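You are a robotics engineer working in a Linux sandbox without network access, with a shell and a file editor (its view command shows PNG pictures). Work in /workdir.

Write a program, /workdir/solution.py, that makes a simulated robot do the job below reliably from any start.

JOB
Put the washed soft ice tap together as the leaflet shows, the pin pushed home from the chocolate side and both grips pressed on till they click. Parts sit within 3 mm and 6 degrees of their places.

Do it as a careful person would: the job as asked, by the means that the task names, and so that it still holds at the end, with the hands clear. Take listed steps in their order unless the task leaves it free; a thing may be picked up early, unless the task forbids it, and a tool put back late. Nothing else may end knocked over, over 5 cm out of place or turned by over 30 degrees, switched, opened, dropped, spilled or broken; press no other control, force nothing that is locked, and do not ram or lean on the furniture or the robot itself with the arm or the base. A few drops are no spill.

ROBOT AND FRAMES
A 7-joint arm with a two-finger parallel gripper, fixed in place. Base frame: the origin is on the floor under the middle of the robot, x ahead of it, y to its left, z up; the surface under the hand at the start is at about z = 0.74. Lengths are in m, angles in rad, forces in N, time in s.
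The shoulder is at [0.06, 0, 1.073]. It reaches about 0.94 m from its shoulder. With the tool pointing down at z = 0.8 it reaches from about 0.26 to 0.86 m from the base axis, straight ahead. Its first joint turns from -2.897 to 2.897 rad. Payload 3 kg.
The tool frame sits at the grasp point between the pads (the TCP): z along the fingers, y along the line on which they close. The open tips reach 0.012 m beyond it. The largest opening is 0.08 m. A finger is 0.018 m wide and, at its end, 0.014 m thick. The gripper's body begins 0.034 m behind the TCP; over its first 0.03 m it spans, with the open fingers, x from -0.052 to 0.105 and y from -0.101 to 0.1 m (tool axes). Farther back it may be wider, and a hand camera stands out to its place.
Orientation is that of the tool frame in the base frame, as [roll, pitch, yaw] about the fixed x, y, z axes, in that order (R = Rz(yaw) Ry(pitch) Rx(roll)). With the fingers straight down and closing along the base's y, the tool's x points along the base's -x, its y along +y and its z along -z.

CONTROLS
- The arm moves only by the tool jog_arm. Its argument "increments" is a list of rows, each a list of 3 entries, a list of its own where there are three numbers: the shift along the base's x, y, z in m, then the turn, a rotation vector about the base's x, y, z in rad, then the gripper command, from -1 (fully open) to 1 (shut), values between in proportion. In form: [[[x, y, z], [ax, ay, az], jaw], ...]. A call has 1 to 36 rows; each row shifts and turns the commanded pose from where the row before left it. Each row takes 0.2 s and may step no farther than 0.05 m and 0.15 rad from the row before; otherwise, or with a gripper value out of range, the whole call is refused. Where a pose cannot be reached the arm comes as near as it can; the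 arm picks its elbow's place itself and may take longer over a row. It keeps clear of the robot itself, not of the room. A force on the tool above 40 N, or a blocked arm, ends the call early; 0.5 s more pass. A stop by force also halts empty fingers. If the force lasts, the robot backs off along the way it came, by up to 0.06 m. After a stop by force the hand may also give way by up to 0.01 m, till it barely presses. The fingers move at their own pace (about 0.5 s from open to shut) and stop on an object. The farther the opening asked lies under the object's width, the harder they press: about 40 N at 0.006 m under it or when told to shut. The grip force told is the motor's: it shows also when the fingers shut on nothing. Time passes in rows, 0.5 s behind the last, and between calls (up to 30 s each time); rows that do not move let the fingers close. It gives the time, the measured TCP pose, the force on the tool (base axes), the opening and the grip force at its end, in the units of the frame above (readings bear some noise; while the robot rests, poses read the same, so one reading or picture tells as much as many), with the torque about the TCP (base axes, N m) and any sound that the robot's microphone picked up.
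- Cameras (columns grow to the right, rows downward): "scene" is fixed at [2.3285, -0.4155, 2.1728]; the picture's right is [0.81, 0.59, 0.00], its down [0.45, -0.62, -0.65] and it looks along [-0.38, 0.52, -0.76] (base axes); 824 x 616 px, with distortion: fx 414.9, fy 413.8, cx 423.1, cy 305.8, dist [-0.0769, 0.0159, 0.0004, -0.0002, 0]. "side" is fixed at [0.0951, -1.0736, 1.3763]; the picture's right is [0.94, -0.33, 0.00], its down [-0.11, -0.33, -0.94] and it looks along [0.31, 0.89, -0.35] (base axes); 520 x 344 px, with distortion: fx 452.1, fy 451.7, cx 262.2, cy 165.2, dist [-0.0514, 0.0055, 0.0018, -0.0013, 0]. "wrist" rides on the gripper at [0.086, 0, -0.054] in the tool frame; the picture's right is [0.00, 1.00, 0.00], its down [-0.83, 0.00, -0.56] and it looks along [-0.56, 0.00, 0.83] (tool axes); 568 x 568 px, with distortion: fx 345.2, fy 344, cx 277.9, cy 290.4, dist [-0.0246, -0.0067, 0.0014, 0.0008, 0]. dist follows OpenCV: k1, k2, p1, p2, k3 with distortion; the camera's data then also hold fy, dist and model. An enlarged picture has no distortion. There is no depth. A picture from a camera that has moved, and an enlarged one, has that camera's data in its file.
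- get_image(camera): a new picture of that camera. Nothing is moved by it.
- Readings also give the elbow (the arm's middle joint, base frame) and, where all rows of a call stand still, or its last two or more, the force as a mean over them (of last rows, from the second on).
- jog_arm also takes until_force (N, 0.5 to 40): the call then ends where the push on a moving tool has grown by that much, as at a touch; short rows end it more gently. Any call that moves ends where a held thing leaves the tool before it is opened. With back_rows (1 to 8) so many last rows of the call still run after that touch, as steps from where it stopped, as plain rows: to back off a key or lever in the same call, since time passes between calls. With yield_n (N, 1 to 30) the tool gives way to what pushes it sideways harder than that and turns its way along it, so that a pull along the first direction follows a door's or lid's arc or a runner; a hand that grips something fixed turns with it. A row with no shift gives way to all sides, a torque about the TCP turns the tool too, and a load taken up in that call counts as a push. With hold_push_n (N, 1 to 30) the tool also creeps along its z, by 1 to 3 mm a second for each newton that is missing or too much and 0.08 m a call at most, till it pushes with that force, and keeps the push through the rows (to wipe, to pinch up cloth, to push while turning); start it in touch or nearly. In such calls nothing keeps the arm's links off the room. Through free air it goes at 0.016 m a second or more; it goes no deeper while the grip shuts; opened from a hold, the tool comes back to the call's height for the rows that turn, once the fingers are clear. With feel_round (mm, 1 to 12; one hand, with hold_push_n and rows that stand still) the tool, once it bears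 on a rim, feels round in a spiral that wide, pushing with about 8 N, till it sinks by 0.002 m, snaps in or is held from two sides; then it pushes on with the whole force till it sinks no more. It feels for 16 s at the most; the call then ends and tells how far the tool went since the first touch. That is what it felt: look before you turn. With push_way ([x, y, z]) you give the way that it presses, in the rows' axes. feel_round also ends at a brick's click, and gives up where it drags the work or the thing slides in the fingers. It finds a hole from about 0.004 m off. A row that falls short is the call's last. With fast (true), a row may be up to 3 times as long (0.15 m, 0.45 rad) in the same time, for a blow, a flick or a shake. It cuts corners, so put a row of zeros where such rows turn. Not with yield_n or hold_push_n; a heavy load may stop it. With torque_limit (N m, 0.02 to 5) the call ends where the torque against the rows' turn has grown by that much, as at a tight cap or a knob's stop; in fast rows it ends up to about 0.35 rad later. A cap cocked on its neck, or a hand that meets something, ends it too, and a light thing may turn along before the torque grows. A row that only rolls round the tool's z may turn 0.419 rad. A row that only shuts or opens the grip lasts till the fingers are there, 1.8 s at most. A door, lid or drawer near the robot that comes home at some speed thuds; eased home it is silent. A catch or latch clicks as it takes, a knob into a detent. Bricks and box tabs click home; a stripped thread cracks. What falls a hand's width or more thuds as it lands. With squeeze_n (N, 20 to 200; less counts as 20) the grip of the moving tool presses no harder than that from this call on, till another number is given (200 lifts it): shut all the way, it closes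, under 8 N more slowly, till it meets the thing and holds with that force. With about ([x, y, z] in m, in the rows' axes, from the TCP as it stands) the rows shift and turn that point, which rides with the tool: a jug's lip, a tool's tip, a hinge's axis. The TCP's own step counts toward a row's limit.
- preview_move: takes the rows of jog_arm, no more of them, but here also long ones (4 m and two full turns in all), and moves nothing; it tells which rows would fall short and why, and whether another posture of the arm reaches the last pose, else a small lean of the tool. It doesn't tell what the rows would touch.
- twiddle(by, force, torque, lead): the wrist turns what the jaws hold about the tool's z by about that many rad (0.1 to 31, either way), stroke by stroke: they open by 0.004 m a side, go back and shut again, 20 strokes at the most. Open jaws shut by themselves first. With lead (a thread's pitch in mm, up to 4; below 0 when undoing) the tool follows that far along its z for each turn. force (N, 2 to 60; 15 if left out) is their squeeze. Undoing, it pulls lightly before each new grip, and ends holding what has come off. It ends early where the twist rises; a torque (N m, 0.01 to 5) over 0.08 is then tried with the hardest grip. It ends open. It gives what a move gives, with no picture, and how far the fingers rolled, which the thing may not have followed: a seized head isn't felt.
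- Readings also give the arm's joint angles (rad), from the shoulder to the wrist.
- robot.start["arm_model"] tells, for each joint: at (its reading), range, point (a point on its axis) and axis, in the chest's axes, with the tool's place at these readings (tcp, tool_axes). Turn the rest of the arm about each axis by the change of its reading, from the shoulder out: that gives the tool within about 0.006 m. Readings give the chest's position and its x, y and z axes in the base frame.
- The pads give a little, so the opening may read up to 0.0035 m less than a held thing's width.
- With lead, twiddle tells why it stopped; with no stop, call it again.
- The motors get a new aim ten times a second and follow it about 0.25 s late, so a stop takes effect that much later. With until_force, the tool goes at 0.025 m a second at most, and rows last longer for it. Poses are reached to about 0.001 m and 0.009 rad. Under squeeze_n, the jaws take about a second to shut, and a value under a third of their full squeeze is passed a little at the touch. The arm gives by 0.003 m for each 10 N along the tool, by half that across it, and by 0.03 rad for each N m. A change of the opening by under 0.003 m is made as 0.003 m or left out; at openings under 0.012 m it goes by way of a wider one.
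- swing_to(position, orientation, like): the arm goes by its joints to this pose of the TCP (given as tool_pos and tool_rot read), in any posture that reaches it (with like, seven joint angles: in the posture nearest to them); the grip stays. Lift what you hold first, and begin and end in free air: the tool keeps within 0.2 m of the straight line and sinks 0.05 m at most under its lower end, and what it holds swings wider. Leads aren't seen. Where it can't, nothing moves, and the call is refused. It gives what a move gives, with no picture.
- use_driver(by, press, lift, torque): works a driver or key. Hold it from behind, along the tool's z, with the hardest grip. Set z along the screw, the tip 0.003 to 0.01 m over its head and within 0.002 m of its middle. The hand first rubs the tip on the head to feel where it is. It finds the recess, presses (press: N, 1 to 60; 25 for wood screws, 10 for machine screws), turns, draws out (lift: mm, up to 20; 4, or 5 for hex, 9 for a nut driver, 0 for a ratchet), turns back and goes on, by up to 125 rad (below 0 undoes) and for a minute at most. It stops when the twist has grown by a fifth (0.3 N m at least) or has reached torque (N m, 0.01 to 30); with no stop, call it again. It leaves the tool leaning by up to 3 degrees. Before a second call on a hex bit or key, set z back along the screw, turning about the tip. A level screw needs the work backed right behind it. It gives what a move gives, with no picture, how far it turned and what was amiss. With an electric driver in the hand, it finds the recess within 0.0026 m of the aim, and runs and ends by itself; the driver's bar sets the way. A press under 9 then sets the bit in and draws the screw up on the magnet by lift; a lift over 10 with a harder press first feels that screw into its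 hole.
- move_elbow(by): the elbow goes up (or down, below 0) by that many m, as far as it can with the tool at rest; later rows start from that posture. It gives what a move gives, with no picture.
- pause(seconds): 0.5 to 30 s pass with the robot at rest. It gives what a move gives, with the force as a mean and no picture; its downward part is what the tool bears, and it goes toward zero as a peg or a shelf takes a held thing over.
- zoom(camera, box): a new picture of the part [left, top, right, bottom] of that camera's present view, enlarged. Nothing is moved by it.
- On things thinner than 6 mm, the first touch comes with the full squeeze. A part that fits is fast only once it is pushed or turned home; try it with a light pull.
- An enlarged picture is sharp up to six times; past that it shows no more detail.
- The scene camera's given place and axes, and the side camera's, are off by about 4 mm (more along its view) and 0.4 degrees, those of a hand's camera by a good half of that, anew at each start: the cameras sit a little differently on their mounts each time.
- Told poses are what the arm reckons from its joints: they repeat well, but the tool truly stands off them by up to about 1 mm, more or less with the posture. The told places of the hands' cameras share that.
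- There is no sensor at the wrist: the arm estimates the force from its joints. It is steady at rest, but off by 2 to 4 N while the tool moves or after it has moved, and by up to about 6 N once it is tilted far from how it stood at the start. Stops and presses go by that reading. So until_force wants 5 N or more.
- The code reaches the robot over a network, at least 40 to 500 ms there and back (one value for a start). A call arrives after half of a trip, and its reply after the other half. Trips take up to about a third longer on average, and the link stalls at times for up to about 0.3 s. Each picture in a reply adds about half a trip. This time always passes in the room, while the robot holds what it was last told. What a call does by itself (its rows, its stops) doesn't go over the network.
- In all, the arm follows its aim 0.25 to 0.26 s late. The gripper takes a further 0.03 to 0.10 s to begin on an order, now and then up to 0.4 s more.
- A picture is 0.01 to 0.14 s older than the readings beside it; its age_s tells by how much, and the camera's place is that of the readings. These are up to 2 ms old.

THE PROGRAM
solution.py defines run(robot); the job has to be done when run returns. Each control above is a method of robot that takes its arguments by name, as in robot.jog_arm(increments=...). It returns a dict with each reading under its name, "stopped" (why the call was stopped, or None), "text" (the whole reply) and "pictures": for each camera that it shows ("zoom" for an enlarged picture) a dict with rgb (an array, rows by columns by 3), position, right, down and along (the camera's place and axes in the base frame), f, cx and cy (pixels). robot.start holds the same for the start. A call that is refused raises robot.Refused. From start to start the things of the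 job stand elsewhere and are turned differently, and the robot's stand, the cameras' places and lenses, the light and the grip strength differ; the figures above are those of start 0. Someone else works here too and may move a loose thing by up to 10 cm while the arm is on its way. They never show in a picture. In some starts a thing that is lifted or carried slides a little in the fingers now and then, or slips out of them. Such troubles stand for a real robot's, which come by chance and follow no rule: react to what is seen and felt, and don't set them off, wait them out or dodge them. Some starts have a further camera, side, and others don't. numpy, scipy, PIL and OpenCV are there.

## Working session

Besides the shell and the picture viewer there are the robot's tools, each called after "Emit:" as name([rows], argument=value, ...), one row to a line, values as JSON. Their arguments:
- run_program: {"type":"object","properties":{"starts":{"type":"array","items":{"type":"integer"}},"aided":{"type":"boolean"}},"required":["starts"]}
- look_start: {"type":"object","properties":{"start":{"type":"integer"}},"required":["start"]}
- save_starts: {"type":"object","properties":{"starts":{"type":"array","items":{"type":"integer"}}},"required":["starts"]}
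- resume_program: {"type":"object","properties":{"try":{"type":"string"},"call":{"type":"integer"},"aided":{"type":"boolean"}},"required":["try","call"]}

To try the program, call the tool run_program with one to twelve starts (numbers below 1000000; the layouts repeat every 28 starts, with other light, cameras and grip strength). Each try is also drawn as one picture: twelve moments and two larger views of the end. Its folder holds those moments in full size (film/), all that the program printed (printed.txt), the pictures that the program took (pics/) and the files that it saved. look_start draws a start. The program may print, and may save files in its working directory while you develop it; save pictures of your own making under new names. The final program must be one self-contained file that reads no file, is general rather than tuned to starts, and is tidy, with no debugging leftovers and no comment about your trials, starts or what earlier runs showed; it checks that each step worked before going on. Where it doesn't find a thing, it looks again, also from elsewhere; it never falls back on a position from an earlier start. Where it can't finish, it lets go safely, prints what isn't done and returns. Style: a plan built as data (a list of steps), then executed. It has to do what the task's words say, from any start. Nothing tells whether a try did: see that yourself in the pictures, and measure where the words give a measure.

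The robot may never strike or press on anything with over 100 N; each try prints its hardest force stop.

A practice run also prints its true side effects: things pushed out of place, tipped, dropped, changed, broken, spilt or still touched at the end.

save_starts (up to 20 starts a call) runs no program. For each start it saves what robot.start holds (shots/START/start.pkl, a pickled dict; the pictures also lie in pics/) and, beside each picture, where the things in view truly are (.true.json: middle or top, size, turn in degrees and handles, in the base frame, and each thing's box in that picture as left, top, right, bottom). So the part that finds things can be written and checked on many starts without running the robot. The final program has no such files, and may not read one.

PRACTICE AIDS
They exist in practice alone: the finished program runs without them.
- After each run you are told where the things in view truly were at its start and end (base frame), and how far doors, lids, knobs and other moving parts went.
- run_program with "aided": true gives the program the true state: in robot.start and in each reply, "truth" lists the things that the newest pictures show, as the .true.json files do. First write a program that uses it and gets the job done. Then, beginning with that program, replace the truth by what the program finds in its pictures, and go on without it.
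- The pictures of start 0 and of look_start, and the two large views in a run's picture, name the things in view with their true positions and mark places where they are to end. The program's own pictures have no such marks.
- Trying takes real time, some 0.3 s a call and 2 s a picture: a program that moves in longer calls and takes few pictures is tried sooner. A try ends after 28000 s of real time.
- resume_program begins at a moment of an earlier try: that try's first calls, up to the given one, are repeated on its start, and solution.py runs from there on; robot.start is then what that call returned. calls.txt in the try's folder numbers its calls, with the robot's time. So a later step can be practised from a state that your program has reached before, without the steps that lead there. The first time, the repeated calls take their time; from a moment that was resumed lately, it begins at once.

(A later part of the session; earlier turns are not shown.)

```bash
cd /workdir; sed -n 1,520p solution.py
```

```text
"""Puts the soft ice tap together: valves, levers, pin and grips, in the leaflet's order.

Things are found by laying their models on the hand camera's pictures. Each part is taken with a grasp that also suits
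its seat, or else is first set down on the table and taken anew. It is pushed home by feel, and then looked at.
"""
import itertools
from contextlib import suppress
from dataclasses import dataclass, replace
from functools import cached_property, lru_cache

import cv2
import numpy as np
from scipy.spatial import ConvexHull, cKDTree
from scipy.spatial.transform import Rotation

# ---------------------------------------------------------------- geometry

MM = 0.001
X, Y, Z = np.eye(3)


def unit(v):
    v = np.asarray(v, float)
    return v / np.maximum(np.linalg.norm(v, axis=-1, keepdims=True), 1e-12)


def turn(vector):
    return Rotation.from_rotvec(vector).as_matrix()


def turn_vector(matrix):
    return Rotation.from_matrix(matrix).as_rotvec()


def cross_matrix(vector):
    return np.cross(np.eye(3), vector)


def angle(a, b):
    return np.arccos(np.clip(np.sum(unit(a) * unit(b), -1), -1, 1))


def pose(rotation=np.eye(3), place=(0, 0, 0)):
    matrix = np.eye(4)
    matrix[:3, :3], matrix[:3, 3] = rotation, place
    return matrix


def shift(vector):
    return pose(place=vector)


def spin(axis, degrees):
    return pose(turn(np.asarray(axis) * np.radians(degrees)))


def inverse(matrix):
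    return np.linalg.inv(matrix)


def apply(matrix, points):
    return np.asarray(points) @ matrix[:3, :3].T + matrix[:3, 3]


def apply_each(matrices, points):
    """The points as each of the poses carries them."""
    return points @ matrices[:, :3, :3].transpose(0, 2, 1) + matrices[:, None, :3, 3]


def frame(z, y, place):
    """The pose with this z axis whose y axis comes nearest to the given one."""
    z = unit(z)
    x = unit(np.cross(y, z))
    return pose(np.column_stack([x, np.cross(z, x), z]), place)


def heading(radians):
    return np.array([np.cos(radians), np.sin(radians), 0.0])


def nudge(matrix, step):
    """Shift a pose by step[:3] and turn it about its own origin by step[3:], in the outer axes."""
    return pose(turn(step[3:]) @ matrix[:3, :3], matrix[:3, 3] + step[:3])


def difference(to, start):
    """The step with which nudge takes start to the other pose."""
    return np.r_[to[:3, 3] - start[:3, 3], turn_vector(to[:3, :3] @ start[:3, :3].T)]


def between(start, end, count):
    """So many evenly spaced poses after start, up to end."""
    step = difference(end, start)
    return [nudge(start, step * k / count) for k in range(1, count + 1)]


class Kinematics:
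    """Forward and inverse kinematics of the arm, for many postures at once."""

    REST = np.array([0.0, 0.0, 0.0, 2.0, 0.0, 1.1, -0.8])

    def __init__(self, start):
        model = start["arm_model"]
        chest = pose(np.array(start["chest axes"]).T, start["chest position"])
        self.zero = np.array(model["at"])
        self.low, self.high = np.array(model["range"]).T
        self.points = apply(chest, model["point"])
        self.axes = unit(np.array(model["axis"]) @ chest[:3, :3].T)
        axes = np.array(model["tool_axes"])
        self.tool = chest @ frame(axes[2], axes[1], model["tcp"])
        self.shoulder = self.points[1]
        self.cross = [cross_matrix(axis) for axis in self.axes]
        wrist = apply(inverse(self.tool), self.points[5])
        self.flange, self.wrist_offset = wrist * Z, np.linalg.norm(wrist[:2])
        self.length = np.linalg.norm(self.points[[1, 5]] - self.points[3], axis=1).sum()

    def forward(self, joints):
        """Tool poses, and for each joint a point on its axis and the axis."""
        change = np.atleast_2d(joints) - self.zero
        count = len(change)
        rotation, place = np.tile(np.eye(3), (count, 1, 1)), np.zeros((count, 3))
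        points, axes = np.empty((count, 7, 3)), np.empty((count, 7, 3))
        for j, cross in enumerate(self.cross):
            points[:, j], axes[:, j] = rotation @ self.points[j] + place, rotation @ self.axes[j]
            by = change[:, j, None, None]
            rotation = rotation @ (np.eye(3) + np.sin(by) * cross + (1 - np.cos(by)) * (cross @ cross))
            place = points[:, j] - rotation @ self.points[j]
        tools = np.tile(np.eye(4), (count, 1, 1))
        tools[:, :3, :3] = rotation @ self.tool[:3, :3]
        tools[:, :3, 3] = rotation @ self.tool[:3, 3] + place
        return tools, points, axes

    def within_reach(self, tools):
        """Whether the stretched arm is long enough for these tool poses."""
        way = self.shoulder - apply_each(tools, self.flange[None])[:, 0]
        along = np.sum(way * tools[:, :3, 2], 1)
        return np.hypot(along, np.sqrt(np.sum(way * way, 1) - along ** 2) - self.wrist_offset) < self.length

    def margin(self, joints):
        """How far the postures keep from the joints' ends and from a stretched elbow, in rad."""
        ends = np.minimum(joints - self.low, self.high - joints).min(-1)
        return np.minimum(ends, joints[..., 3] - 0.5)

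    def solve(self, targets, seeds, settle=0.0, rounds=30):
        """Postures near the seeds that reach the targets; settle draws them away from the joints' ends."""
        targets, joints = np.asarray(targets), np.array(seeds, float)
        middle, half = (self.high + self.low) / 2, (self.high - self.low) / 2
        for k in range(rounds + 1):
            tools, points, axes = self.forward(joints)
            twist = turn_vector(targets[:, :3, :3] @ tools[:, :3, :3].transpose(0, 2, 1))
            error = np.concatenate([targets[:, :3, 3] - tools[:, :3, 3], 0.3 * twist], 1)
            if k == rounds:
                return joints, np.linalg.norm(error, axis=1) < 0.5 * MM
            jacobian = np.concatenate([np.cross(axes, tools[:, None, :3, 3] - points), 0.3 * axes], 2)
            wish = -((joints - middle) / half) ** 7 * 3
            wish[:, 2] -= 0.5 * joints[:, 2]
            wish = np.clip(wish, -0.6, 0.6) * (settle if k < rounds - 8 else 0.0)
            error -= np.einsum("nji,nj->ni", jacobian, wish)
            normal = jacobian.transpose(0, 2, 1) @ jacobian + 2e-4 * np.eye(6)
            step = (jacobian @ np.linalg.solve(normal, error[..., None]))[..., 0] + wish
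            step *= np.minimum(1, 0.5 / np.abs(step).max(1, keepdims=True).clip(1e-9))
            joints = np.clip(joints + step, self.low + 0.01, self.high - 0.01)

    def postures(self, targets):
        """For each target the handiest elbow-up posture, and its margin (below 0: out of reach)."""
        targets = np.asarray(targets)
        wrist = targets[:, :3, 3] - 0.2 * targets[:, :3, 2] - self.shoulder
        bearing = np.arctan2(wrist[:, 1], wrist[:, 0])
        best, best_margin = np.zeros((len(targets), 7)), np.full(len(targets), -1.0)
        for wrist_roll, wrist_bend in ((0.0, 1.1), (1.3, 1.0), (-1.3, 1.0)):
            todo = np.flatnonzero((best_margin < 0.25) & self.within_reach(targets))
            if not len(todo):
                break
            seeds = np.tile(self.REST, (len(todo), 1))
            seeds[:, 0], seeds[:, 4], seeds[:, 5] = bearing[todo], wrist_roll, wrist_bend
            tools = self.forward(seeds)[0]
            wanted = targets[todo, :3, 0]
            seeds[:, 6] += np.arctan2(np.sum(wanted * tools[:, :3, 1], 1), np.sum(wanted * tools[:, :3, 0], 1))
            seeds[:, 6] = seeds[:, 6].clip(self.low[6] + 0.2, self.high[6] - 0.2)
            joints, reached = self.solve(targets[todo], seeds, settle=0.5)
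            margin = np.where(reached & (np.abs(joints[:, 2]) < 1.1), self.margin(joints), -1.0)
            better = margin > best_margin[todo] + 0.03
            best[todo[better]], best_margin[todo[better]] = joints[better], margin[better]
        return best, best_margin


# ---------------------------------------------------------------- shapes

WHITE, STEEL, YELLOW, BROWN, BLACK, RED, BLUE, WOOD, PAPER, PLAIN = range(10)


class Solid:
    """A convex piece of one colour: its corners, its bounding planes and points along its edges."""

    def __init__(self, points, colour):
        points = np.asarray(points, float) * MM
        hull = ConvexHull(points)
        self.colour = colour
        self.corners = points[hull.vertices]
        self.triangles, self.normals = points[hull.simplices], hull.equations[:, :3]
        self.planes = hull.equations[np.unique(hull.equations.round(5), axis=0, return_index=True)[1]]
        self.middle = (self.corners.min(0) + self.corners.max(0)) / 2
        self.radius = np.linalg.norm(self.corners - self.middle, axis=1).max()
        spacing = np.clip(self.radius / 20, 1.0 * MM, 4 * MM)
        edges = []
        for face, neighbours in enumerate(hull.neighbors):
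            for corner, other in enumerate(neighbours):
                first, second = self.normals[[face, other]]
                if other > face and first @ second < 0.9999:
                    a, b = points[np.delete(hull.simplices[face], corner)]
                    kind = CREASE if first @ second < 0.8 else SMOOTH
                    edges.append(edge_samples(a, b, first, second, kind, colour, spacing))
        self.edges = np.vstack(edges)

    def surface(self, spacing):
        """Evenly strewn points on the faces, as rows of place, normal and colour."""
        a, b, c = self.triangles.transpose(1, 0, 2)
        areas = np.cumsum(np.linalg.norm(np.cross(b - a, c - a), axis=1) / 2)
        k = np.arange(int(areas[-1] / spacing ** 2)) + 0.5
        face = np.searchsorted(areas, k * spacing ** 2)
        u, v = (k * 0.7548777) % 1, (k * 0.5698403) % 1
        u, v = np.where(u + v > 1, 1 - u, u)[:, None], np.where(u + v > 1, 1 - v, v)[:, None]
        points = a[face] + u * (b - a)[face] + v * (c - a)[face]
        return np.column_stack([points, self.normals[face], np.full(len(k), self.colour)])

    def hides(self, eye, points):
        """Which of the points lie behind this piece or inside it, seen from the eye."""
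        rays, way = points - eye, self.middle - eye
        near = way @ way - (rays @ way) ** 2 / np.sum(rays * rays, 1) < self.radius ** 2
        hidden = np.zeros(len(points), bool)
        if near.any():
            slope = rays[near] @ self.planes[:, :3].T
            slope[np.abs(slope) < 1e-12] = 1e-12
            cut = -(self.planes[:, :3] @ eye + self.planes[:, 3] + 0.08 * MM) / slope
            enter, leave = np.where(slope < 0, cut, 0).max(1), np.where(slope > 0, cut, 1).min(1)
            hidden[near] = np.maximum(enter, 0) < np.minimum(leave, 1)
        return hidden

    def distance(self, points):
        """A lower bound of the points' distance from the piece; below 0 inside it."""
        return (self.planes[:, :3] @ points.T + self.planes[:, 3:]).max(0)


SMOOTH, CREASE, PAINTED = range(3)


def edge_samples(a, b, first, second, kind, colour, spacing=1.2 * MM):
    """Rows of a point on an edge, its way, the two faces' normals, its kind and its colour.

    For a painted line the second normal is the way out of the paint.
    """
    count = max(1, round(np.linalg.norm(b - a) / spacing))
    points = a + np.outer((np.arange(count) + 0.5) / count, b - a)
    return np.hstack([points, np.tile(np.r_[unit(b - a), first, second, kind, colour], (count, 1))])


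def ring(radius, height, sides=40):
    t = np.arange(sides) * 2 * np.pi / sides
    return np.column_stack([radius * np.cos(t), radius * np.sin(t), np.full(sides, float(height))])


def along_x(points):
    return np.asarray(points)[:, [2, 0, 1]]


def lathe(profile, sides=40):
    """The points of a body turned about z, from (radius, height) pairs."""
    return np.vstack([ring(radius, height, sides) for radius, height in profile])


def box(xs, ys, zs):
    return np.array(list(itertools.product(xs, ys, zs)), float)


def rounded_box(xs, ys, zs, radius):
    inner = box(*[(low + radius, high - radius) for low, high in (xs, ys, zs)])
    ball = lathe([(np.cos(t), np.sin(t)) for t in np.radians([-90, -60, -30, 0, 30, 60, 90])], 12)
    return (inner[:, None] + radius * ball).reshape(-1, 3)


def mark(outline, colour, normal=None, out=None):
    """The border of a patch on a flat face with this normal, or of a band round a barrel that ends this way."""
    outline = np.asarray(outline, float) * MM
    rows = []
    for a, b in zip(outline, np.roll(outline, -1, 0)):
        radial = unit((a + b) / 2 - outline.mean(0))
        rows.append(edge_samples(a, b, *((radial, out) if normal is None else (normal, radial)), PAINTED, colour))
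    return np.vstack(rows)


class Shape:
    """A thing's model: convex pieces, the lines that a camera sees on them, and points on their skin.

    Patches recolour the skin inside them; rough pieces only hide things and stand in the way.
    """

    def __init__(self, solids, marks=(), patches=(), rough=(), spacing=2.5, dots=220):
        self.solids = [*solids, *rough]
        self.corners = np.vstack([solid.corners for solid in self.solids])
        self.middle = (self.corners.min(0) + self.corners.max(0)) / 2
        self.radius = np.linalg.norm(self.corners - self.middle, axis=1).max()
        self.edges = np.vstack([*(solid.edges[self.bare(solid, solid.edges)] for solid in solids), *marks])
        skins = [solid.surface(spacing * MM) for solid in self.solids]
        skin = np.vstack([skin[self.bare(solid, skin)] for solid, skin in zip(self.solids, skins)])
        for patch in patches:
            skin[patch.distance(skin[:, :3]) < 0, 6] = patch.colour
        self.dots = skin[np.linspace(0, len(skin) - 1, dots).astype(int)]
        self.mean_outline = len(skin) * (spacing * MM) ** 2 / 4
        creases = [solid.edges[solid.edges[:, 12] == CREASE, :3] for solid in self.solids]
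        cloud = np.vstack([*creases, skin[:, :3]])
        self.cloud = cloud[np.unique((cloud / (1.4 * spacing * MM)).round(), axis=0, return_index=True)[1]]

    def bare(self, solid, rows):
        """Which of a piece's points lie in no other piece."""
        outside = [other.distance(rows[:, :3]) > 0.05 * MM for other in self.solids if other is not solid]
        return np.all(outside, 0) if outside else np.ones(len(rows), bool)

    def distance(self, points):
        return np.min([solid.distance(points) for solid in self.solids], 0)

    def hides(self, at, eye, points):
        local = inverse(at)
        eye, points = apply(local, eye), apply(local, points)
        return np.any([solid.hides(eye, points) for solid in self.solids], 0)

    def shown(self, at, eye, points, blockers):
        free = ~self.hides(at, eye, points)
        for shape, place in blockers:
            free[free] = ~shape.hides(place, eye, points[free])
        return free

    def lines(self, at, eye, blockers=()):
        """The edge points that show from the eye: places, ways, the way out of their colour, that colour."""
        sight = unit(apply(inverse(at), eye) - self.edges[:, :3])
        first, second = np.sum(self.edges[:, 6:9] * sight, 1), np.sum(self.edges[:, 9:12] * sight, 1)
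        kind = self.edges[:, 12]
        painted = (kind == PAINTED) & (first > 0.25)
        outline = (kind != PAINTED) & (first * second < 0)
        shows = painted | outline | ((kind == CREASE) & (np.minimum(first, second) > 0.15))
        shows[shows] = self.shown(at, eye, apply(at, self.edges[shows, :3]), blockers)
        edges = self.edges[shows]
        out = edges[:, 9:12] * (painted | outline)[shows, None] + edges[:, 6:9] * outline[shows, None]
        return apply(at, edges[:, :3]), edges[:, 3:6] @ at[:3, :3].T, out @ at[:3, :3].T, edges[:, 13].astype(int)


# ---------------------------------------------------------------- the things on the table (sizes in mm)

PLATE_TOP, DECK, BORE_FLOOR = 12.5, 98, 48
PIVOT_Y, PIVOT_Z = -21.5, 109.1
BORE_X, BORE_Y = 28, 12.5
BORE_MOUTHS = np.array([(side * BORE_X, BORE_Y, DECK) for side in (-1, 1)]) * MM
BLOCK_HALF = 52
BLOCK_TOPS = (DECK, 109, 121)  # the deck, the levers' forks and the lugs
BOARD_TOP = 10
STEM_TOP = 57
TALLEST = 80


def valve_shape():
    """Origin under the foot, z toward the head."""
    return Shape([Solid(lathe([(9.5, 0), (12, 3), (12, 49.7)]), WHITE),
                  Solid(lathe([(5, 48), (5, 68)], 24), WHITE),
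                  Solid(lathe([(12, 66), (12, 77), (11, 78)]), WHITE)],
                 [mark(ring(12.05, height), RED, out=way * Z)
                  for height, way in ((8.2, -1), (10.3, 1), (36.2, -1), (38.3, 1))])


def lever_shape(colour):
    """Origin in the hub, x along the pin, y toward the fork, z along the stem."""
    prong = ((5.6, 27), (9, 27), (9, 43), (7.7, 43), (5.6, 38))
    return Shape([Solid(along_x(lathe([(11, -9), (11, 9)])), colour),
                  Solid(rounded_box((-7, 7), (-6, 6), (5, STEM_TOP), 1.7), colour),
                  Solid(box((-9, 9), (5, 28.3), (-10.8, 0)), colour),
                  *[Solid([(side * x, y, z) for x, y in prong for z in (-10.8, 0)], colour) for side in (-1, 1)],
                  Solid(lathe([(3.5, 55), (3.5, 64.8), (2.4, 67)], 24), STEEL)],
                 [mark(along_x(ring(4.9, side * 9)), PLAIN, side * X) for side in (-1, 1)])


def pin_shape():
    """Origin under the head, z toward the tip."""
    return Shape([Solid(lathe([(8, -20), (9, -19), (9, -1), (8, 0)]), RED),
                  Solid(lathe([(3, -1), (3, 102), (1.2, 109)], 24), STEEL)], spacing=2)


def grip_shape():
    """Origin in the mouth of the hole, z toward the dome."""
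    return Shape([Solid(lathe([(10.4, 0), (11.8, 11.7), (12.3, 18.5), (11, 24.5), (6, 27.6)]), BLACK)],
                 [mark(ring(5.3, 0), PLAIN, -Z)], spacing=2)


def block_shape():
    """Origin under the plate's middle, x toward the chocolate side, y toward the back."""
    front = -37.5
    solids = [Solid(box((-BLOCK_HALF, BLOCK_HALF), (front, 35.4), (38.6, DECK)), WHITE)]
    marks, patches = [], []
    pivot = np.array([0, PIVOT_Y, PIVOT_Z])
    for low, high in ((-BLOCK_HALF, -37.7), (-18.3, 18.3), (37.7, BLOCK_HALF)):
        solids.append(Solid(along_x(lathe([(11, low), (11, high)])) + pivot, WHITE))
        solids.append(Solid(box((low, high), (PIVOT_Y - 8.8, PIVOT_Y + 8.8), (DECK - 0.1, PIVOT_Z - 6)), WHITE))
        marks += [mark(along_x(ring(4.85, x)) + pivot, PLAIN, way) for x, way in ((low, -X), (high, X))]
    for side, colour in ((-1, YELLOW), (1, BROWN)):
        bore = np.array([side * BORE_X, BORE_Y, DECK])
        marks.append(mark(ring(12.4, 0) + bore, PLAIN, Z))
        patches.append(Solid(lathe([(12.4, -1), (12.4, 1)], 16) + bore, BLACK))
        label = [(side * x, front, z) for x, z in ((5, 61.8), (49, 61.8), (49, 84), (5, 84))]
        marks.append(mark(label, colour, -Y))
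        patches.append(Solid(box((side * 5, side * 49), (front - 1, front + 1), (61.8, 84)), colour))
    solids.append(Solid(box((-35.8, 35.8), (35.4, 47), (PLATE_TOP, 91.9)), STEEL))
    return Shape(solids, marks, patches, [Solid(box((-85, 85), (-65, 65), (0, PLATE_TOP)), STEEL)],
                 spacing=4, dots=900)


def valve_board_shape():
    seats = [Solid(lathe([(17, 5), (17, 22)], 24) + (x, 35, 0), BLUE) for x in (-35, 35)]
    pegs = [Solid(lathe([(3, 5), (3, 15)], 8) + (x, -35, 0), BLUE) for x in (-35, 35)]
    return Shape([Solid(box((-75, 75), (-75, 75), (0, BOARD_TOP)), BLUE), *seats, *pegs],
                 [mark(ring(12.7, 22) + (x, 35, 0), PLAIN, Z) for x in (-35, 35)], spacing=5, dots=700)


def lever_board_shape():
    cradles = [Solid(box((x - 4, x + 4), (-62, -28), (5, 24)), BLUE) for x in (-35, 43)]
    return Shape([Solid(box((-85, 85), (-75, 75), (0, BOARD_TOP)), BLUE), *cradles], spacing=5, dots=700)


def leaflet_shape():
    """Origin under the middle of the stand, whose printed face looks along -y."""
    return Shape([Solid([(x, y, z) for x in (-210, 210) for y, z in ((-96.5, 0), (96.5, 0), (38, 265))], PAPER)],
                 spacing=9, dots=900)


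def finger_pieces(side, opening, grown=0.0):
    """One finger in the tool's frame: the tip with the pad, and the shank that leans outward from it."""
    def piece(sections):
        return [(x * (half + grown), side * (opening / 2 / MM + y), z)
                for z, half, inner, outer in sections for x in (-1, 1) for y in (inner - grown, outer + grown)]
    return [piece([(11.5 + grown, 9, 0, 14), (-8 - grown, 9.5, 0, 15)]),
            piece([(-8, 9.5, 3, 15), (-24, 10.5, 11, 26), (-40, 10.5, 2, 26)])]


@lru_cache(maxsize=None)
def fingers_shape(opening):
    """What the hand's camera sees of the hand, a little enlarged."""
    pieces = [piece for side in (-1, 1) for piece in finger_pieces(side, opening, 0.8)]
    pieces.append(box((-21, 21), (-102, 102), (-60, -33)))
    return Shape([Solid(piece, PLAIN) for piece in pieces], spacing=20)


@dataclass(frozen=True, eq=False)
class Kind:
    """A sort of thing: its model, the colour that it is found by, and whether it is turned about its z."""
    name: str
    shape: Shape
    colour: int
    turned: bool = False

    def nearest(self, target, at):
        """The pose that looks like the target and takes the least turn from the given one."""
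        return frame(target[:3, 2], at[:3, 1], target[:3, 3]) if self.turned else target


@dataclass(eq=False)
class Thing:
    kind: Kind
    at: np.ndarray

    @property
    def middle(self):
        return apply(self.at, self.kind.shape.middle)


LEAFLET = Kind("leaflet", leaflet_shape(), PAPER)
BLOCK = Kind("tap block", block_shape(), WHITE)
LEVER_BOARD = Kind("lever board", lever_board_shape(), BLUE)
VALVE_BOARD = Kind("valve board", valve_board_shape(), BLUE)
VALVE = Kind("valve", valve_shape(), WHITE, turned=True)
VANILLA = Kind("vanilla lever", lever_shape(YELLOW), YELLOW)
CHOCOLATE = Kind("chocolate lever", lever_shape(BROWN), BROWN)
PIN = Kind("pin", pin_shape(), RED, turned=True)
GRIP = Kind("grip", grip_shape(), BLACK, turned=True)
OVER_THE_DECK = Shape([Solid(box((-BLOCK_HALF, BLOCK_HALF), (-38, 38), (DECK, DECK + TALLEST)), PLAIN)], spacing=8)
LEVERS = (VANILLA, CHOCOLATE)
PARTS = (VALVE, VALVE, *LEVERS, PIN, GRIP, GRIP)


# ---------------------------------------------------------------- pictures and model fitting

USUAL_TINT = (0.2, 0.33)


class View:
    """A picture without distortion, with the camera's pose as told and as calibrated."""

    def __init__(self, picture, tint=USUAL_TINT):
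        self.rgb = np.ascontiguousarray(picture["rgb"])
        self.f, self.centre = picture["f"], np.array([picture["cx"], picture["cy"]])
        if "dist" in picture:
            lens = np.array([[self.f, 0, self.centre[0]], [0, picture["fy"], self.centre[1]], [0, 0, 1]])
            ideal = np.array([[self.f, 0, self.centre[0]], [0, self.f, self.centre[1]], [0, 0, 1]])
            maps = cv2.initUndistortRectifyMap(lens, np.array(picture["dist"], float), None, ideal,
                                               self.rgb.shape[1::-1], cv2.CV_32FC1)
            self.rgb = cv2.remap(self.rgb, *maps, cv2.INTER_LINEAR, borderMode=cv2.BORDER_REPLICATE)
        self.pose = self.told = frame(picture["along"], picture["down"], picture["position"])
        self.size = np.array(self.rgb.shape[1::-1])
        self.blockers = []
        self.tint = tint
        self.smooth = {}

    @property
    def eye(self):
        return self.pose[:3, 3]

    def depth(self, points):
        return (points - self.eye) @ self.pose[:3, 2]

    def project(self, points):
        local = (np.asarray(points) - self.eye) @ self.pose[:3, :3]
        return self.centre + self.f * local[..., :2] / np.maximum(local[..., 2:], 1e-3)

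    def contains(self, pixels, border=2):
        return np.all((pixels >= border) & (pixels <= self.size - 1 - border), -1)
```

```bash
cd /workdir && sed -n 521,1010p solution.py
```

```text
    def rays(self, pixels):
        flat = (np.asarray(pixels) - self.centre) / self.f
        return np.concatenate([flat, np.ones_like(flat[..., :1])], -1) @ self.pose[:3, :3].T

    def on_level(self, pixels, height):
        rays = self.rays(pixels)
        return self.eye + rays * ((height - self.eye[2]) / np.minimum(rays[..., 2:], -1e-3))

    def tones(self, blur):
        """The picture on a scale that shows edges in the dark as well, smoothed."""
        blur = max(0.8, round(blur * 2) / 2)
        if blur not in self.smooth:
            self.smooth[blur] = cv2.GaussianBlur(np.log(self.rgb.astype(np.float32) + 25), (0, 0), blur)
        return self.smooth[blur]

    @cached_property
    def hues(self):
        """Per pixel: red over green, green over blue, and brightness against the whole picture, as logs."""
        red, green, blue = np.log(cv2.GaussianBlur(self.rgb.astype(np.float32), (0, 0), 0.8) + 4).transpose(2, 0, 1)
        return red - green, green - blue, green - np.percentile(green, 65)

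    @cached_property
    def colours(self):
        """For each colour, how well each pixel has it, from 0 to 1. Hues count from that of the table."""
        warm, rich, light = self.hues[0] - self.tint[0], self.hues[1] - self.tint[1], self.hues[2]
        maps = np.zeros((PLAIN + 1, *light.shape), np.float32)
        maps[BLUE] = ramp(warm, -0.28, -0.42) * ramp(rich, -0.25, -0.4)
        maps[RED] = ramp(warm, 0.65, 0.95) * ramp(light + warm, -1.0, -0.6)
        maps[YELLOW] = ramp(rich - 2.5 * np.maximum(warm, 0), 0.15, 0.35) * ramp(warm, -0.35, -0.2)
        maps[YELLOW] *= ramp(light, -1.6, -1.1)
        maps[BROWN] = ramp(warm - 0.25 * np.maximum(rich, 0), 0.1, 0.22) * ramp(light, -0.2, -0.5) * (1 - maps[RED])
        maps[BLACK] = ramp(light + 0.5 * maps[BLUE], -0.55, -0.9) * ramp(warm, 0.4, 0.2)
        maps[BLACK] *= 1 - ramp(warm, -0.4, -0.6) * ramp(rich, -0.25, -0.1)
        pale = ramp(rich + warm, -0.12, -0.24) * (1 - maps[BLUE]) * ramp(warm, -0.6, -0.45)
        maps[WHITE] = np.maximum(pale * ramp(light, -1.1, -0.7), maps[RED])
        maps[STEEL] = np.maximum(pale, 0.5 * maps[BLACK])
        maps[PAPER] = cv2.medianBlur(pale.astype(np.float32), 5)
        maps[WOOD] = ramp(np.abs(warm), 0.11, 0.07) * ramp(np.abs(rich), 0.18, 0.12) * ramp(light, -0.55, -0.4)
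        return maps

    def cover(self, solids, at, grown):
        """The pixels that these pieces cover, with a border of so many m."""
        covered = np.zeros(self.size[::-1], np.uint8)
        for solid in solids:
            corners = apply(at, solid.corners)
            depth = self.depth(corners) - 0.01
            front = depth > 0
            ahead, behind = corners[front, None], corners[~front]
            if len(ahead):
                cuts = ahead + (behind - ahead) * (depth[front, None] / (depth[front, None] - depth[~front]))[..., None]
                outline = cv2.convexHull(self.project(np.vstack([ahead[:, 0], *cuts])).clip(-3e4, 3e4).astype(np.int32))
                cv2.fillConvexPoly(covered, outline, 1)
                border = int(min(2 * grown * self.f / max(depth.mean(), 0.03), 100))
                cv2.polylines(covered, [outline], True, 1, border + 1)
        return covered > 0


def ramp(values, none, full):
    return np.clip((values - none) / (full - none), 0, 1)


def sample(image, pixels):
    pixels = pixels.astype(np.float32)
    return cv2.remap(image, pixels[..., 0], pixels[..., 1], cv2.INTER_LINEAR, borderMode=cv2.BORDER_REPLICATE)


@dataclass
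class Match:
    """Model edge points in one view, and how far across the edge the picture has each, in m."""
    points: np.ndarray
    across: np.ndarray
    offset: np.ndarray
    weight: np.ndarray


def match_edges(view, shape, at, reach, blockers=()):
    """Search the picture for the model's edges, so far to either side of them."""
    points, ways, out, colours = shape.lines(at, view.eye, [*view.blockers, *blockers])
    pixels = view.project(points)
    tangent = view.project(points + 0.1 * MM * ways) - pixels
    scale = view.f / np.maximum(view.depth(points), 0.01)
    keep = view.contains(pixels, 4) & (np.linalg.norm(tangent, axis=1) > 0.03 * MM * scale)
    if keep.sum() < 8:
        return None
    points, pixels, tangent, scale = points[keep], pixels[keep], unit(tangent[keep]), scale[keep]
    out, colours = view.project(points + 0.1 * MM * out[keep]) - pixels, colours[keep]
    normal = tangent[:, ::-1] * (1, -1)
    normal *= np.where(np.sum(normal * out, 1) < 0, -1, 1)[:, None]
    span = max(reach * np.median(scale), 3.0)
    stride = max(span / 14, 0.7)
    steps = np.arange(-int(span / stride) - 2, int(span / stride) + 3) * stride
    image = view.tones(0.8 * stride)
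    line = pixels[:, None] + steps[:, None] * normal[:, None]
    side = max(1.5, 0.35 * MM * np.median(scale))
    profile = sum(sample(image, line + k * side * tangent[:, None]) for k in (-1, 0, 1)) / 3
    slope = np.linalg.norm(profile[:, 2:] - profile[:, :-2], axis=2)
    before, here, after, steps = slope[:, :-2], slope[:, 1:-1], slope[:, 2:], steps[2:-2]
    peaks = (here >= before) & (here > after)
    merit = peaks * np.sqrt(np.minimum(here, 0.5)) * np.exp(-0.5 * (steps / (0.7 * span)) ** 2)
    beside = max(0.7 * MM * np.median(scale), 2.0) * normal[:, None]
    for colour in set(colours) - {PLAIN}:
        rows = (colours == colour) & out.any(1)
        if rows.any():
            inner, outer = (sample(view.colours[colour], line[rows, 2:-2] + k * beside[rows]) for k in (-1, 1))
            merit[rows] *= 0.35 + np.maximum(inner - outer, -0.25)
    pick = np.arange(len(points)), merit.argmax(1)
    bend = np.minimum(before[pick] - 2 * here[pick] + after[pick], -1e-6)
    found = steps[pick[1]] + stride * np.clip(0.5 * (before[pick] - after[pick]) / bend, -0.5, 0.5)
    weight = peaks[pick] * np.clip((here[pick] - 0.015) / 0.06, 0, 1)
    slant = np.sum(normal * (pixels - view.centre), 1) / view.f
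    across = np.column_stack([normal, -slant]) @ view.pose[:3, :3].T
    return Match(points, across, found / scale, weight)


def robust(residual, width):
    return np.clip(1 - (residual / width) ** 2, 0, 1) ** 2


def motion_rows(match, about):
    """How the matched points' offsets change as the thing shifts and turns about a point."""
    return np.hstack([match.across, np.cross(match.points - about, match.across)])


def spring(places=(10, 10, 10), degrees=(20, 20, 20), axes=np.eye(3)):
    """The stiffness that stands for a pose known within so many mm and degrees, along the given axes."""
    both = np.kron(np.eye(2), axes)
    return both @ np.diag(np.r_[np.array(places) * MM, np.radians(degrees)] ** -2.0) @ both.T


FREE = spring()
ON_THE_TABLE = spring((15, 15, 0.01), (0.01, 0.01, 10))


def fit(views, shape, at, reaches, stiffness=FREE, about=None, blockers=()):
    """The pose near the given one that lays the model's edges on those of the pictures.

    The edges are sought within each of the reaches (mm) in turn; a spring holds the pose at a point.
    """
    pivot = shift(shape.middle if about is None else apply(inverse(at), about))
    first = now = at @ pivot
    for reach in np.array(reaches) * MM:
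        matches = [match_edges(view, shape, now @ inverse(pivot), reach, blockers) for view in views]
        matches = [match for match in matches if match is not None]
        if not matches:
            break
        rows = np.vstack([motion_rows(match, now[:3, 3]) for match in matches])
        offset = np.concatenate([match.offset for match in matches])
        weight = np.concatenate([match.weight * 30 / max(len(match.weight), 300) for match in matches])
        weight /= max(0.35 * reach, 0.15 * MM) ** 2
        step, pull = np.zeros(6), stiffness @ difference(first, now)
        for width in (1.5, 1.0, 0.7, 0.5):
            trust = weight * robust(offset - rows @ step, max(width * reach, 0.25 * MM))
            step = np.linalg.solve(rows.T @ (rows * trust[:, None]) + stiffness, rows.T @ (trust * offset) + pull)
        now = nudge(now, step)
    return now @ inverse(pivot)


def agreement(views, shape, at, tolerance=0.5, blockers=()):
    """The share of the model's edges that the pictures show within so many mm."""
    matches = [match_edges(view, shape, at, 2.5 * tolerance * MM, blockers) for view in views]
    hits = [match.weight * robust(match.offset, 2 * tolerance * MM) for match in matches if match is not None]
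    return float(np.concatenate(hits).mean()) if hits else 0.0


def best_fit(views, shape, starts, reaches, stiffness=FREE, about=None, blockers=(), enough=1.0):
    """Of the fits from these starts, the one that agrees best, or the first that agrees well enough; and how well."""
    best = (None, 0.0)
    for start in starts:
        at = fit(views, shape, start, reaches, stiffness, about, blockers)
        quality = agreement(views, shape, at, max(0.5, 0.6 * reaches[-1]), blockers)
        if best[0] is None or quality > best[1]:
            best = (at, quality)
        if quality > enough:
            break
    return best


def calibrate(views, shape, at):
    """An upright thing's pose and a correction of the camera's pose, from fits in single views; or None."""
    centred = at @ shift(shape.middle)
    normal, right = np.zeros((12, 12)), np.zeros(12)
    normal[6:, 6:] = np.diag(np.r_[[2 * MM] * 3, [0.004] * 3] ** -2.0)
    normal[3, 3] = normal[4, 4] = 0.001 ** -2
    right[3:5] = normal[3, 3] * np.cross(at[:3, 2], Z)[:2]
    used = 0
    for view in views:
        sideways = [view.pose[:3, :2] @ (x, y) for x in (0, 5 * MM, -5 * MM) for y in (0, 5 * MM, -5 * MM)]
        seen, quality = best_fit([view], shape, [shift(step) @ at for step in sideways], (6, 4, 3, 2, 1.2, 0.7, 0.4),
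                                 spring((6, 6, 6), (0.4, 0.4, 1.2)), enough=0.7)
        if quality < 0.45:
            continue
        match = match_edges(view, shape, seen, 0.6 * MM)
        rows = motion_rows(match, centred[:3, 3])
        spread = np.linalg.inv(rows.T @ (rows * match.weight[:, None]) / (1.5 * MM) ** 2 + FREE)
        weight = np.linalg.inv(spread + np.diag(np.r_[[0.3 * MM] * 3, [0.001] * 3] ** 2))
        axes = view.pose[:3, :3]
        effect = np.block([[np.eye(3), np.zeros((3, 3)), -axes, cross_matrix(centred[:3, 3] - view.eye) @ axes],
                           [np.zeros((3, 3)), np.eye(3), np.zeros((3, 3)), -axes]])
        normal += effect.T @ weight @ effect
        right += effect.T @ weight @ difference(seen @ shift(shape.middle), centred)
        used += 1
    if used < 3:
        return None
    step = np.linalg.solve(normal, right)
    return nudge(centred, step[:6]) @ shift(-shape.middle), nudge(np.eye(4), step[6:])


# ---------------------------------------------------------------- searching pictures by colour


def evidence(view, known):
    """Per colour and pixel: 1 where it shows, -2 on bare ground, 0 on the fingers, known things and the rim."""
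    unknown = np.ones(view.size[::-1], bool)
    for shape, at in [*view.blockers, *known]:
        unknown &= ~view.cover(shape.solids, at, 1.5 * MM)
    unknown[[0, -1]] = unknown[:, [0, -1]] = False
    ground = np.maximum(view.colours[WOOD], view.colours[BLUE])
    return (view.colours - (1 - view.colours) * (0.4 + 1.6 * ground)) * unknown


def colour_scores(views, maps, shape, poses, near):
    """How much of its own colours the shape covers at each of the poses; about 1 at best if it is near this place."""
    points = (apply_each(poses, shape.dots[:, :3]) - near).astype(np.float32)
    normals = (shape.dots[:, 3:6] @ poses[:, :3, :3].transpose(0, 2, 1)).astype(np.float32)
    colours, total = shape.dots[:, 6].astype(int), 0
    for view, colour_map in zip(views, maps):
        sight = (view.eye - near).astype(np.float32) - points
        size = np.maximum(np.einsum("nki,nki->nk", normals, sight), 0) * np.einsum("nki,nki->nk", sight, sight) ** -1.5
        pixels = (view.project(points + near) + 0.5).clip(0, view.size - 1).astype(int)
        total += np.sum(size * colour_map[colours, pixels[..., 1], pixels[..., 0]], 1) * np.sum((view.eye - near) ** 2)
    return 4 * total / (len(colours) * len(views))


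def pose_distances(shape, poses, other, turned):
    """How far a shape's points lie apart between each of the poses and another; turned shapes may spin."""
    marks = shape.middle + shape.radius * (np.array([Z, -Z]) if turned else np.vstack([np.eye(3), -np.eye(3)]))
    return np.linalg.norm(apply_each(poses, marks) - apply(other, marks), axis=2).max(1)


def distinct(shape, poses, scores, count, turned=False, apart=0.45):
    """The indices of the best poses that differ from one another."""
    scores, chosen = scores.copy(), []
    while len(chosen) < count and scores.max() > -np.inf:
        chosen.append(scores.argmax())
        scores[pose_distances(shape, poses, poses[chosen[-1]], turned) < apart * shape.radius] = -np.inf
    return chosen


def colour_search(views, maps, shape, poses, keep):
    """Let the best of these poses slide and spin by ever smaller random steps; gives poses and scores, best first."""
    random, poses = np.random.default_rng(0), np.asarray(poses)
    sizes = np.array([0.1 * shape.radius, 0.1 * shape.radius, 0, 0, 0, 0.12])

    def stepped(parents, steps):
        moved = parents.copy()
        moved[:, :3, :3] = turn(steps[:, 3:]) @ moved[:, :3, :3]
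        moved[:, :3, 3] += steps[:, :3]
        return moved

    near = np.median(poses[:, :3, 3], 0) + shape.middle
    for count, scales in ((3 * keep, (1, 1, 0.8, 0.8)), (keep, (0.8, 0.6, 0.6, 0.5, 0.4, 0.3, 0.2, 0.15)), (keep, ())):
        scores = colour_scores(views, maps, shape, poses, near)
        chosen = distinct(shape, poses, scores, count)
        poses, scores = poses[chosen], scores[chosen]
        for scale in scales:
            steps = random.normal(size=(len(poses), 30, 6)) * sizes * scale
            children = stepped(np.repeat(poses, 30, 0), steps.reshape(-1, 6))
            best = np.argsort(-colour_scores(views, maps, shape, children, near).reshape(-1, 30))[:, :5]
            poses = stepped(poses, np.take_along_axis(steps, best[..., None], 1).mean(1))
    return poses, scores


def blobs(view, colour_map, level, thinnest):
    """Patches of a colour that are so many m thick at least: places on that level, areas in m², pixel masks."""
    scale = view.f / (view.eye[2] - level)
    size = max(2, round(thinnest * scale))
    mask = cv2.morphologyEx((colour_map > 0).astype(np.uint8), cv2.MORPH_OPEN, np.ones((size, size), np.uint8))
    _, labels, stats, centres = cv2.connectedComponentsWithStats(mask)
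    places = view.on_level(centres, level)
    areas = stats[:, cv2.CC_STAT_AREA] * (view.depth(places) / view.f) ** 2
    return [(places[k], areas[k], labels == k) for k in 1 + np.argsort(-areas[1:])[:30]]


# ---------------------------------------------------------------- searching pictures by outline

SLANTS = 8


@lru_cache(maxsize=None)
def resting_poses(kind, propped):
    """The ways a part can rest over the origin, on the table or on a board; or propped on something, anyhow."""
    yaws = [spin(Z, yaw) for yaw in np.arange(0, 360, 2.5 if kind is PIN else 15 if propped else 7.5)]
    levels = [0, BOARD_TOP]
    if propped:
        ways = [(spin(X, tilt) @ spin(Z, roll), yaws, [0]) for tilt in range(15, 180, 5 if kind is PIN else 15)
                for roll in np.arange(0, 359, 360 if kind.turned else 15 / np.sin(np.radians(tilt)))]
    elif kind is PIN:
        ways = [(spin(X, 90), yaws, [13]), (spin(X, 93), yaws, levels)]
    elif kind.turned:
        ways = [(np.eye(4), yaws[:1], levels), (spin(X, 180), yaws[:1], levels), (spin(X, 90), yaws, levels),
                (spin(X, 100), yaws, [0]), (spin(X, 80), yaws, [0])]
        ways += [(spin(X, 151), yaws[::4], levels)] * (kind is GRIP)
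    else:
        ways = [(face, yaws, levels) for face in (np.eye(4), spin(Y, 92), spin(Y, -92), spin(X, 94), spin(X, -121))]
        ways += [(spin(heading(prop), 12) @ spin(Y, side), yaws, [0])
                 for side in (90, -90) for prop in np.radians([0, 90, 180, 270])]
    poses = []
    for face, turns, heights in ways:
        face = face @ shift(-kind.shape.middle)
        lowest = apply(face, kind.shape.corners)[:, 2].min()
        poses += [shift((height * MM - lowest) * Z) @ yaw @ face for yaw in turns for height in heights]
    return np.array(poses)


@lru_cache(maxsize=None)
def outline_from(shape, sight):
    """Some evenly picked edge points and their ways, as they show from this side of a shape."""
    points, ways = shape.lines(np.eye(4), shape.middle + 0.3 * unit(sight))[:2]
    picks = np.linspace(0, len(points) - 1, 56).astype(int)
    return np.stack([points[picks], ways[picks]])


def edge_maps(view, scale):
    """For each slant, how strong an edge of that slant is near each pixel; scale is in pixels to the m."""
    stride = max(1, round(0.45 * MM * scale))
    tones = view.tones(0.8 * stride)
    right, down = (np.roll(tones, -stride, axis) - np.roll(tones, stride, axis) for axis in (1, 0))
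    xx, xy, yy = (np.sum(a * b, 2) for a, b in ((right, right), (right, down), (down, down)))
    strength, slant = ramp(np.sqrt(xx + yy), 0.04, 0.22) ** 0.7, np.arctan2(2 * xy, xx - yy) / 2
    reach = 2 * round(1.2 * MM * scale) + 1
    maps = []
    for k in range(SLANTS):
        fitting = (strength * ramp(np.abs(np.cos(slant - k * np.pi / SLANTS)), 0.87, 0.97)).astype(np.float32)
        fitting = cv2.GaussianBlur(cv2.dilate(fitting, np.ones((reach, reach))), (0, 0), 0.8 * MM * scale)
        maps.append(fitting - 0.5 * cv2.blur(fitting, (4 * reach, 4 * reach)))
    maps = np.array(maps)
    maps[:, [0, -1]] = maps[:, :, [0, -1]] = 0.15
    for shape, at in view.blockers:
        maps[:, view.cover(shape.solids, at, 0.5 * MM)] = 0.25
    return maps


def outline_search(views, maps, kind, places, count, propped=False):
    """The resting poses over these places, which lie near one another, whose outlines show best; and their scores."""
    centre = places.mean(0)
    poses, scores = shift(centre) @ resting_poses(kind, propped), 0
    for view, edges in zip(views, maps):
        sights = unit(np.einsum("nji,nj->ni", poses[:, :3, :3], view.eye - poses[:, :3, 3]))
        lines = np.array([outline_from(kind.shape, tuple(sight)) for sight in np.rint(5 * sights).astype(int)])
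        points, ways = (lines @ poses[:, None, :3, :3].transpose(0, 1, 3, 2)).transpose(1, 0, 2, 3)
        points = points + poses[:, None, :3, 3]
        along = view.project(points + MM * ways) - view.project(points)
        slants = np.rint(np.arctan2(along[..., 0], -along[..., 1]) / np.pi * SLANTS).astype(np.int32) % SLANTS
        seen = ((points - view.eye) @ view.pose[:3, :3]).astype(np.float32).transpose(2, 0, 1)
        moves = ((places - centre) @ view.pose[:3, :3]).astype(np.float32)
        layers, found = slants * np.int32(edges[0].size), []
        for move in moves:
            scale = np.float32(view.f) / np.maximum(seen[2] + move[2], 0.01)
            column, row = (((seen[k] + move[k]) * scale + np.float32(view.centre[k] + 0.5))
                           .clip(0, int(view.size[k]) - 1).astype(np.int32) for k in (0, 1))
            found.append(edges.ravel()[layers + row * np.int32(view.size[0]) + column].mean(1))
        scores = scores + np.array(found) / len(views)
    best = np.argsort(-scores, axis=None)[:count]
    place, rest = np.unravel_index(best, scores.shape)
    poses = poses[rest]
    poses[:, :3, 3] += places[place] - centre
    return poses, scores[place, rest]


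def grid(middle, reach, step):
    offsets = np.arange(-int(reach / step), int(reach / step) + 1) * step
    places = np.array(list(itertools.product(offsets, offsets, [0])))
    return middle + places[np.linalg.norm(places, axis=1) <= reach]


def overlaps(shape, at, things):
    """Whether a shape at this pose would lie well inside one of the things; it may dip into the mouth of a bore."""
    cloud = apply(at, np.vstack([shape.cloud[::3], *(solid.middle for solid in shape.solids)]))
    for other, place in things:
        points = apply(inverse(place), cloud)
        dips = (other is BLOCK.shape) & (np.linalg.norm(points[:, None] - BORE_MOUTHS, axis=2).min(1) < 16 * MM)
        if np.any(~dips & (other.distance(points) < -5 * MM)):
            return True
    return False


def recognise(views, kind, places, known, propped, guesses):
    """The pose of a part that lies over one of these places or at a guess, and how well the pictures bear it out."""
    shape, middle = kind.shape, places.mean(0)
    edges = [edge_maps(view, view.f / view.depth(middle + 0.02 * Z)) for view in views]
    poses, scores = outline_search(views, edges, kind, places, 3000, propped)
    scores = scores + 0.15 * colour_scores(views, [evidence(view, []) for view in views], shape, poses, middle)
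    poses = [at for at in poses[distinct(shape, poses, scores, 40, kind.turned, 0.2)] if not overlaps(shape, at, known)]
    stiffness = spring((4, 4, 4), (8, 8, 8)) if propped else spring((4, 4, 2), (4, 4, 8))
    at, quality = best_fit(views, shape, [*guesses, *poses[:10]], (3, 2.2, 1.5, 1, 0.6), stiffness, blockers=known,
                           enough=0.88)
    if propped and quality:
        again = best_fit(views, shape, [at], (4, 3, 2.2, 1.5, 1, 0.6), stiffness, blockers=known)
        return again if again[1] > quality else (at, quality)
    return at, quality


def skin_pixels(view, shape, at, known):
    """The rows and columns in which a shape's skin shows, and the colours that it should have there."""
    points, normals = apply(at, shape.dots[:, :3]), shape.dots[:, 3:6] @ at[:3, :3].T
    pixels = view.project(points)
    shows = view.contains(pixels) & (np.sum(normals * unit(view.eye - points), 1) > 0.35)
    shows &= shape.shown(at, view.eye, points, [*view.blockers, *known])
    return *pixels[shows, ::-1].round().astype(int).T, shape.dots[shows, 6].astype(int)


def colour_share(views, shape, at, known):
    """How much of a shape's skin has its own colour in the pictures; a mere glimpse of it counts for less."""
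    shares = []
    for view in views:
        rows, columns, colours = skin_pixels(view, shape, at, known)
        shares += [*view.colours[colours, rows, columns]]
    return np.sum(shares) / max(len(shares), 20 * len(views))


def lever_flavour(views, at, known):
    """Which lever lies at this pose: the chocolate one is darker and redder than the table."""
    browns = []
    for view in views:
        rows, columns, _ = skin_pixels(view, VANILLA.shape, at, known)
        browns += [*(view.hues[0] - view.tint[0] - 0.3 * view.hues[2])[rows, columns]]
    return CHOCOLATE if browns and np.median(browns) > 0.3 else VANILLA


def suggestions(views, kinds, places, known):
    """Rows of a score, a kind and a place where wide pictures seem to show such a part, best first."""
    probes = places + 15 * MM * Z
    shows, bare = [], np.zeros(len(places), bool)
    for view in views:
        ground = cv2.blur(np.maximum(view.colours[WOOD], view.colours[BLUE]), (9, 9))
        pixels = view.project(probes)
        shown = view.contains(pixels, 10)
        for shape, at in [*known, *view.blockers]:
            shown[shown] = ~shape.hides(at, view.eye, probes[shown])
        column, row = pixels[shown].astype(int).T
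        bare[shown] |= cv2.erode(ground, np.ones((11, 11)))[row, column] > 0.6
        shows.append(shown)
    tiles = {}
    for place, shown in zip(places[~bare], np.transpose(shows)[~bare]):
        if shown.any():
            tiles.setdefault(tuple(place[:2] // 0.05), []).append((place, shown))
    edges = [edge_maps(view, view.f / (view.eye[2] - places[0, 2])) for view in views]
    colours, found = [evidence(view, []) for view in views], []
    for kind in dict.fromkeys(kinds):
        middles, scores = [np.zeros((0, 3))], [[]]
        for tile in tiles.values():
            members, shown = map(np.array, zip(*tile))
            chosen = np.flatnonzero(shown.sum(0) >= 0.7 * shown.sum(0).max())
            seeing, their_edges, their_colours = ([items[k] for k in chosen] for items in (views, edges, colours))
            poses, outlines = outline_search(seeing, their_edges, kind, members, 40)
            tones = colour_scores(seeing, their_colours, kind.shape, poses, members[0])
            middles.append(apply_each(poses, kind.shape.middle[None])[:, 0])
            scores.append(outlines + 0.2 * np.minimum(tones, 0.6) - 0.03 * (len(chosen) == 1))
        middles, scores = np.vstack(middles), np.concatenate(scores)
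        for _ in range(kinds.count(kind) + 2):
            if len(scores) and scores.max() > 0.3:
                found.append((scores.max(), kind, middles[scores.argmax()]))
                scores[np.linalg.norm((middles - found[-1][2])[:, :2], axis=1) < 22 * MM] = 0
    return sorted(found, key=lambda row: -row[0])


# ---------------------------------------------------------------- the robot's controls

WIDEST = 80 * MM


class Trouble(Exception):
    """Something didn't go as planned; the step may be tried again."""


def cut_up(move, pace):
    """A shift and turn as equal steps of so many m at most."""
    count = int(max(np.linalg.norm(move[:3]) / pace, np.linalg.norm(move[3:]) / 0.1) + 0.999)
    return np.tile(move / max(count, 1), (count, 1))


class Arm:
    """The arm, the jaws and the hand's camera, worked by poses."""

    def __init__(self, robot):
        self.robot, self.kinematics = robot, Kinematics(robot.start)
        self.read(robot.start)
        self.aim, self.asked = self.tool, self.width
        self.lens = View(robot.start["pictures"]["wrist"])
```

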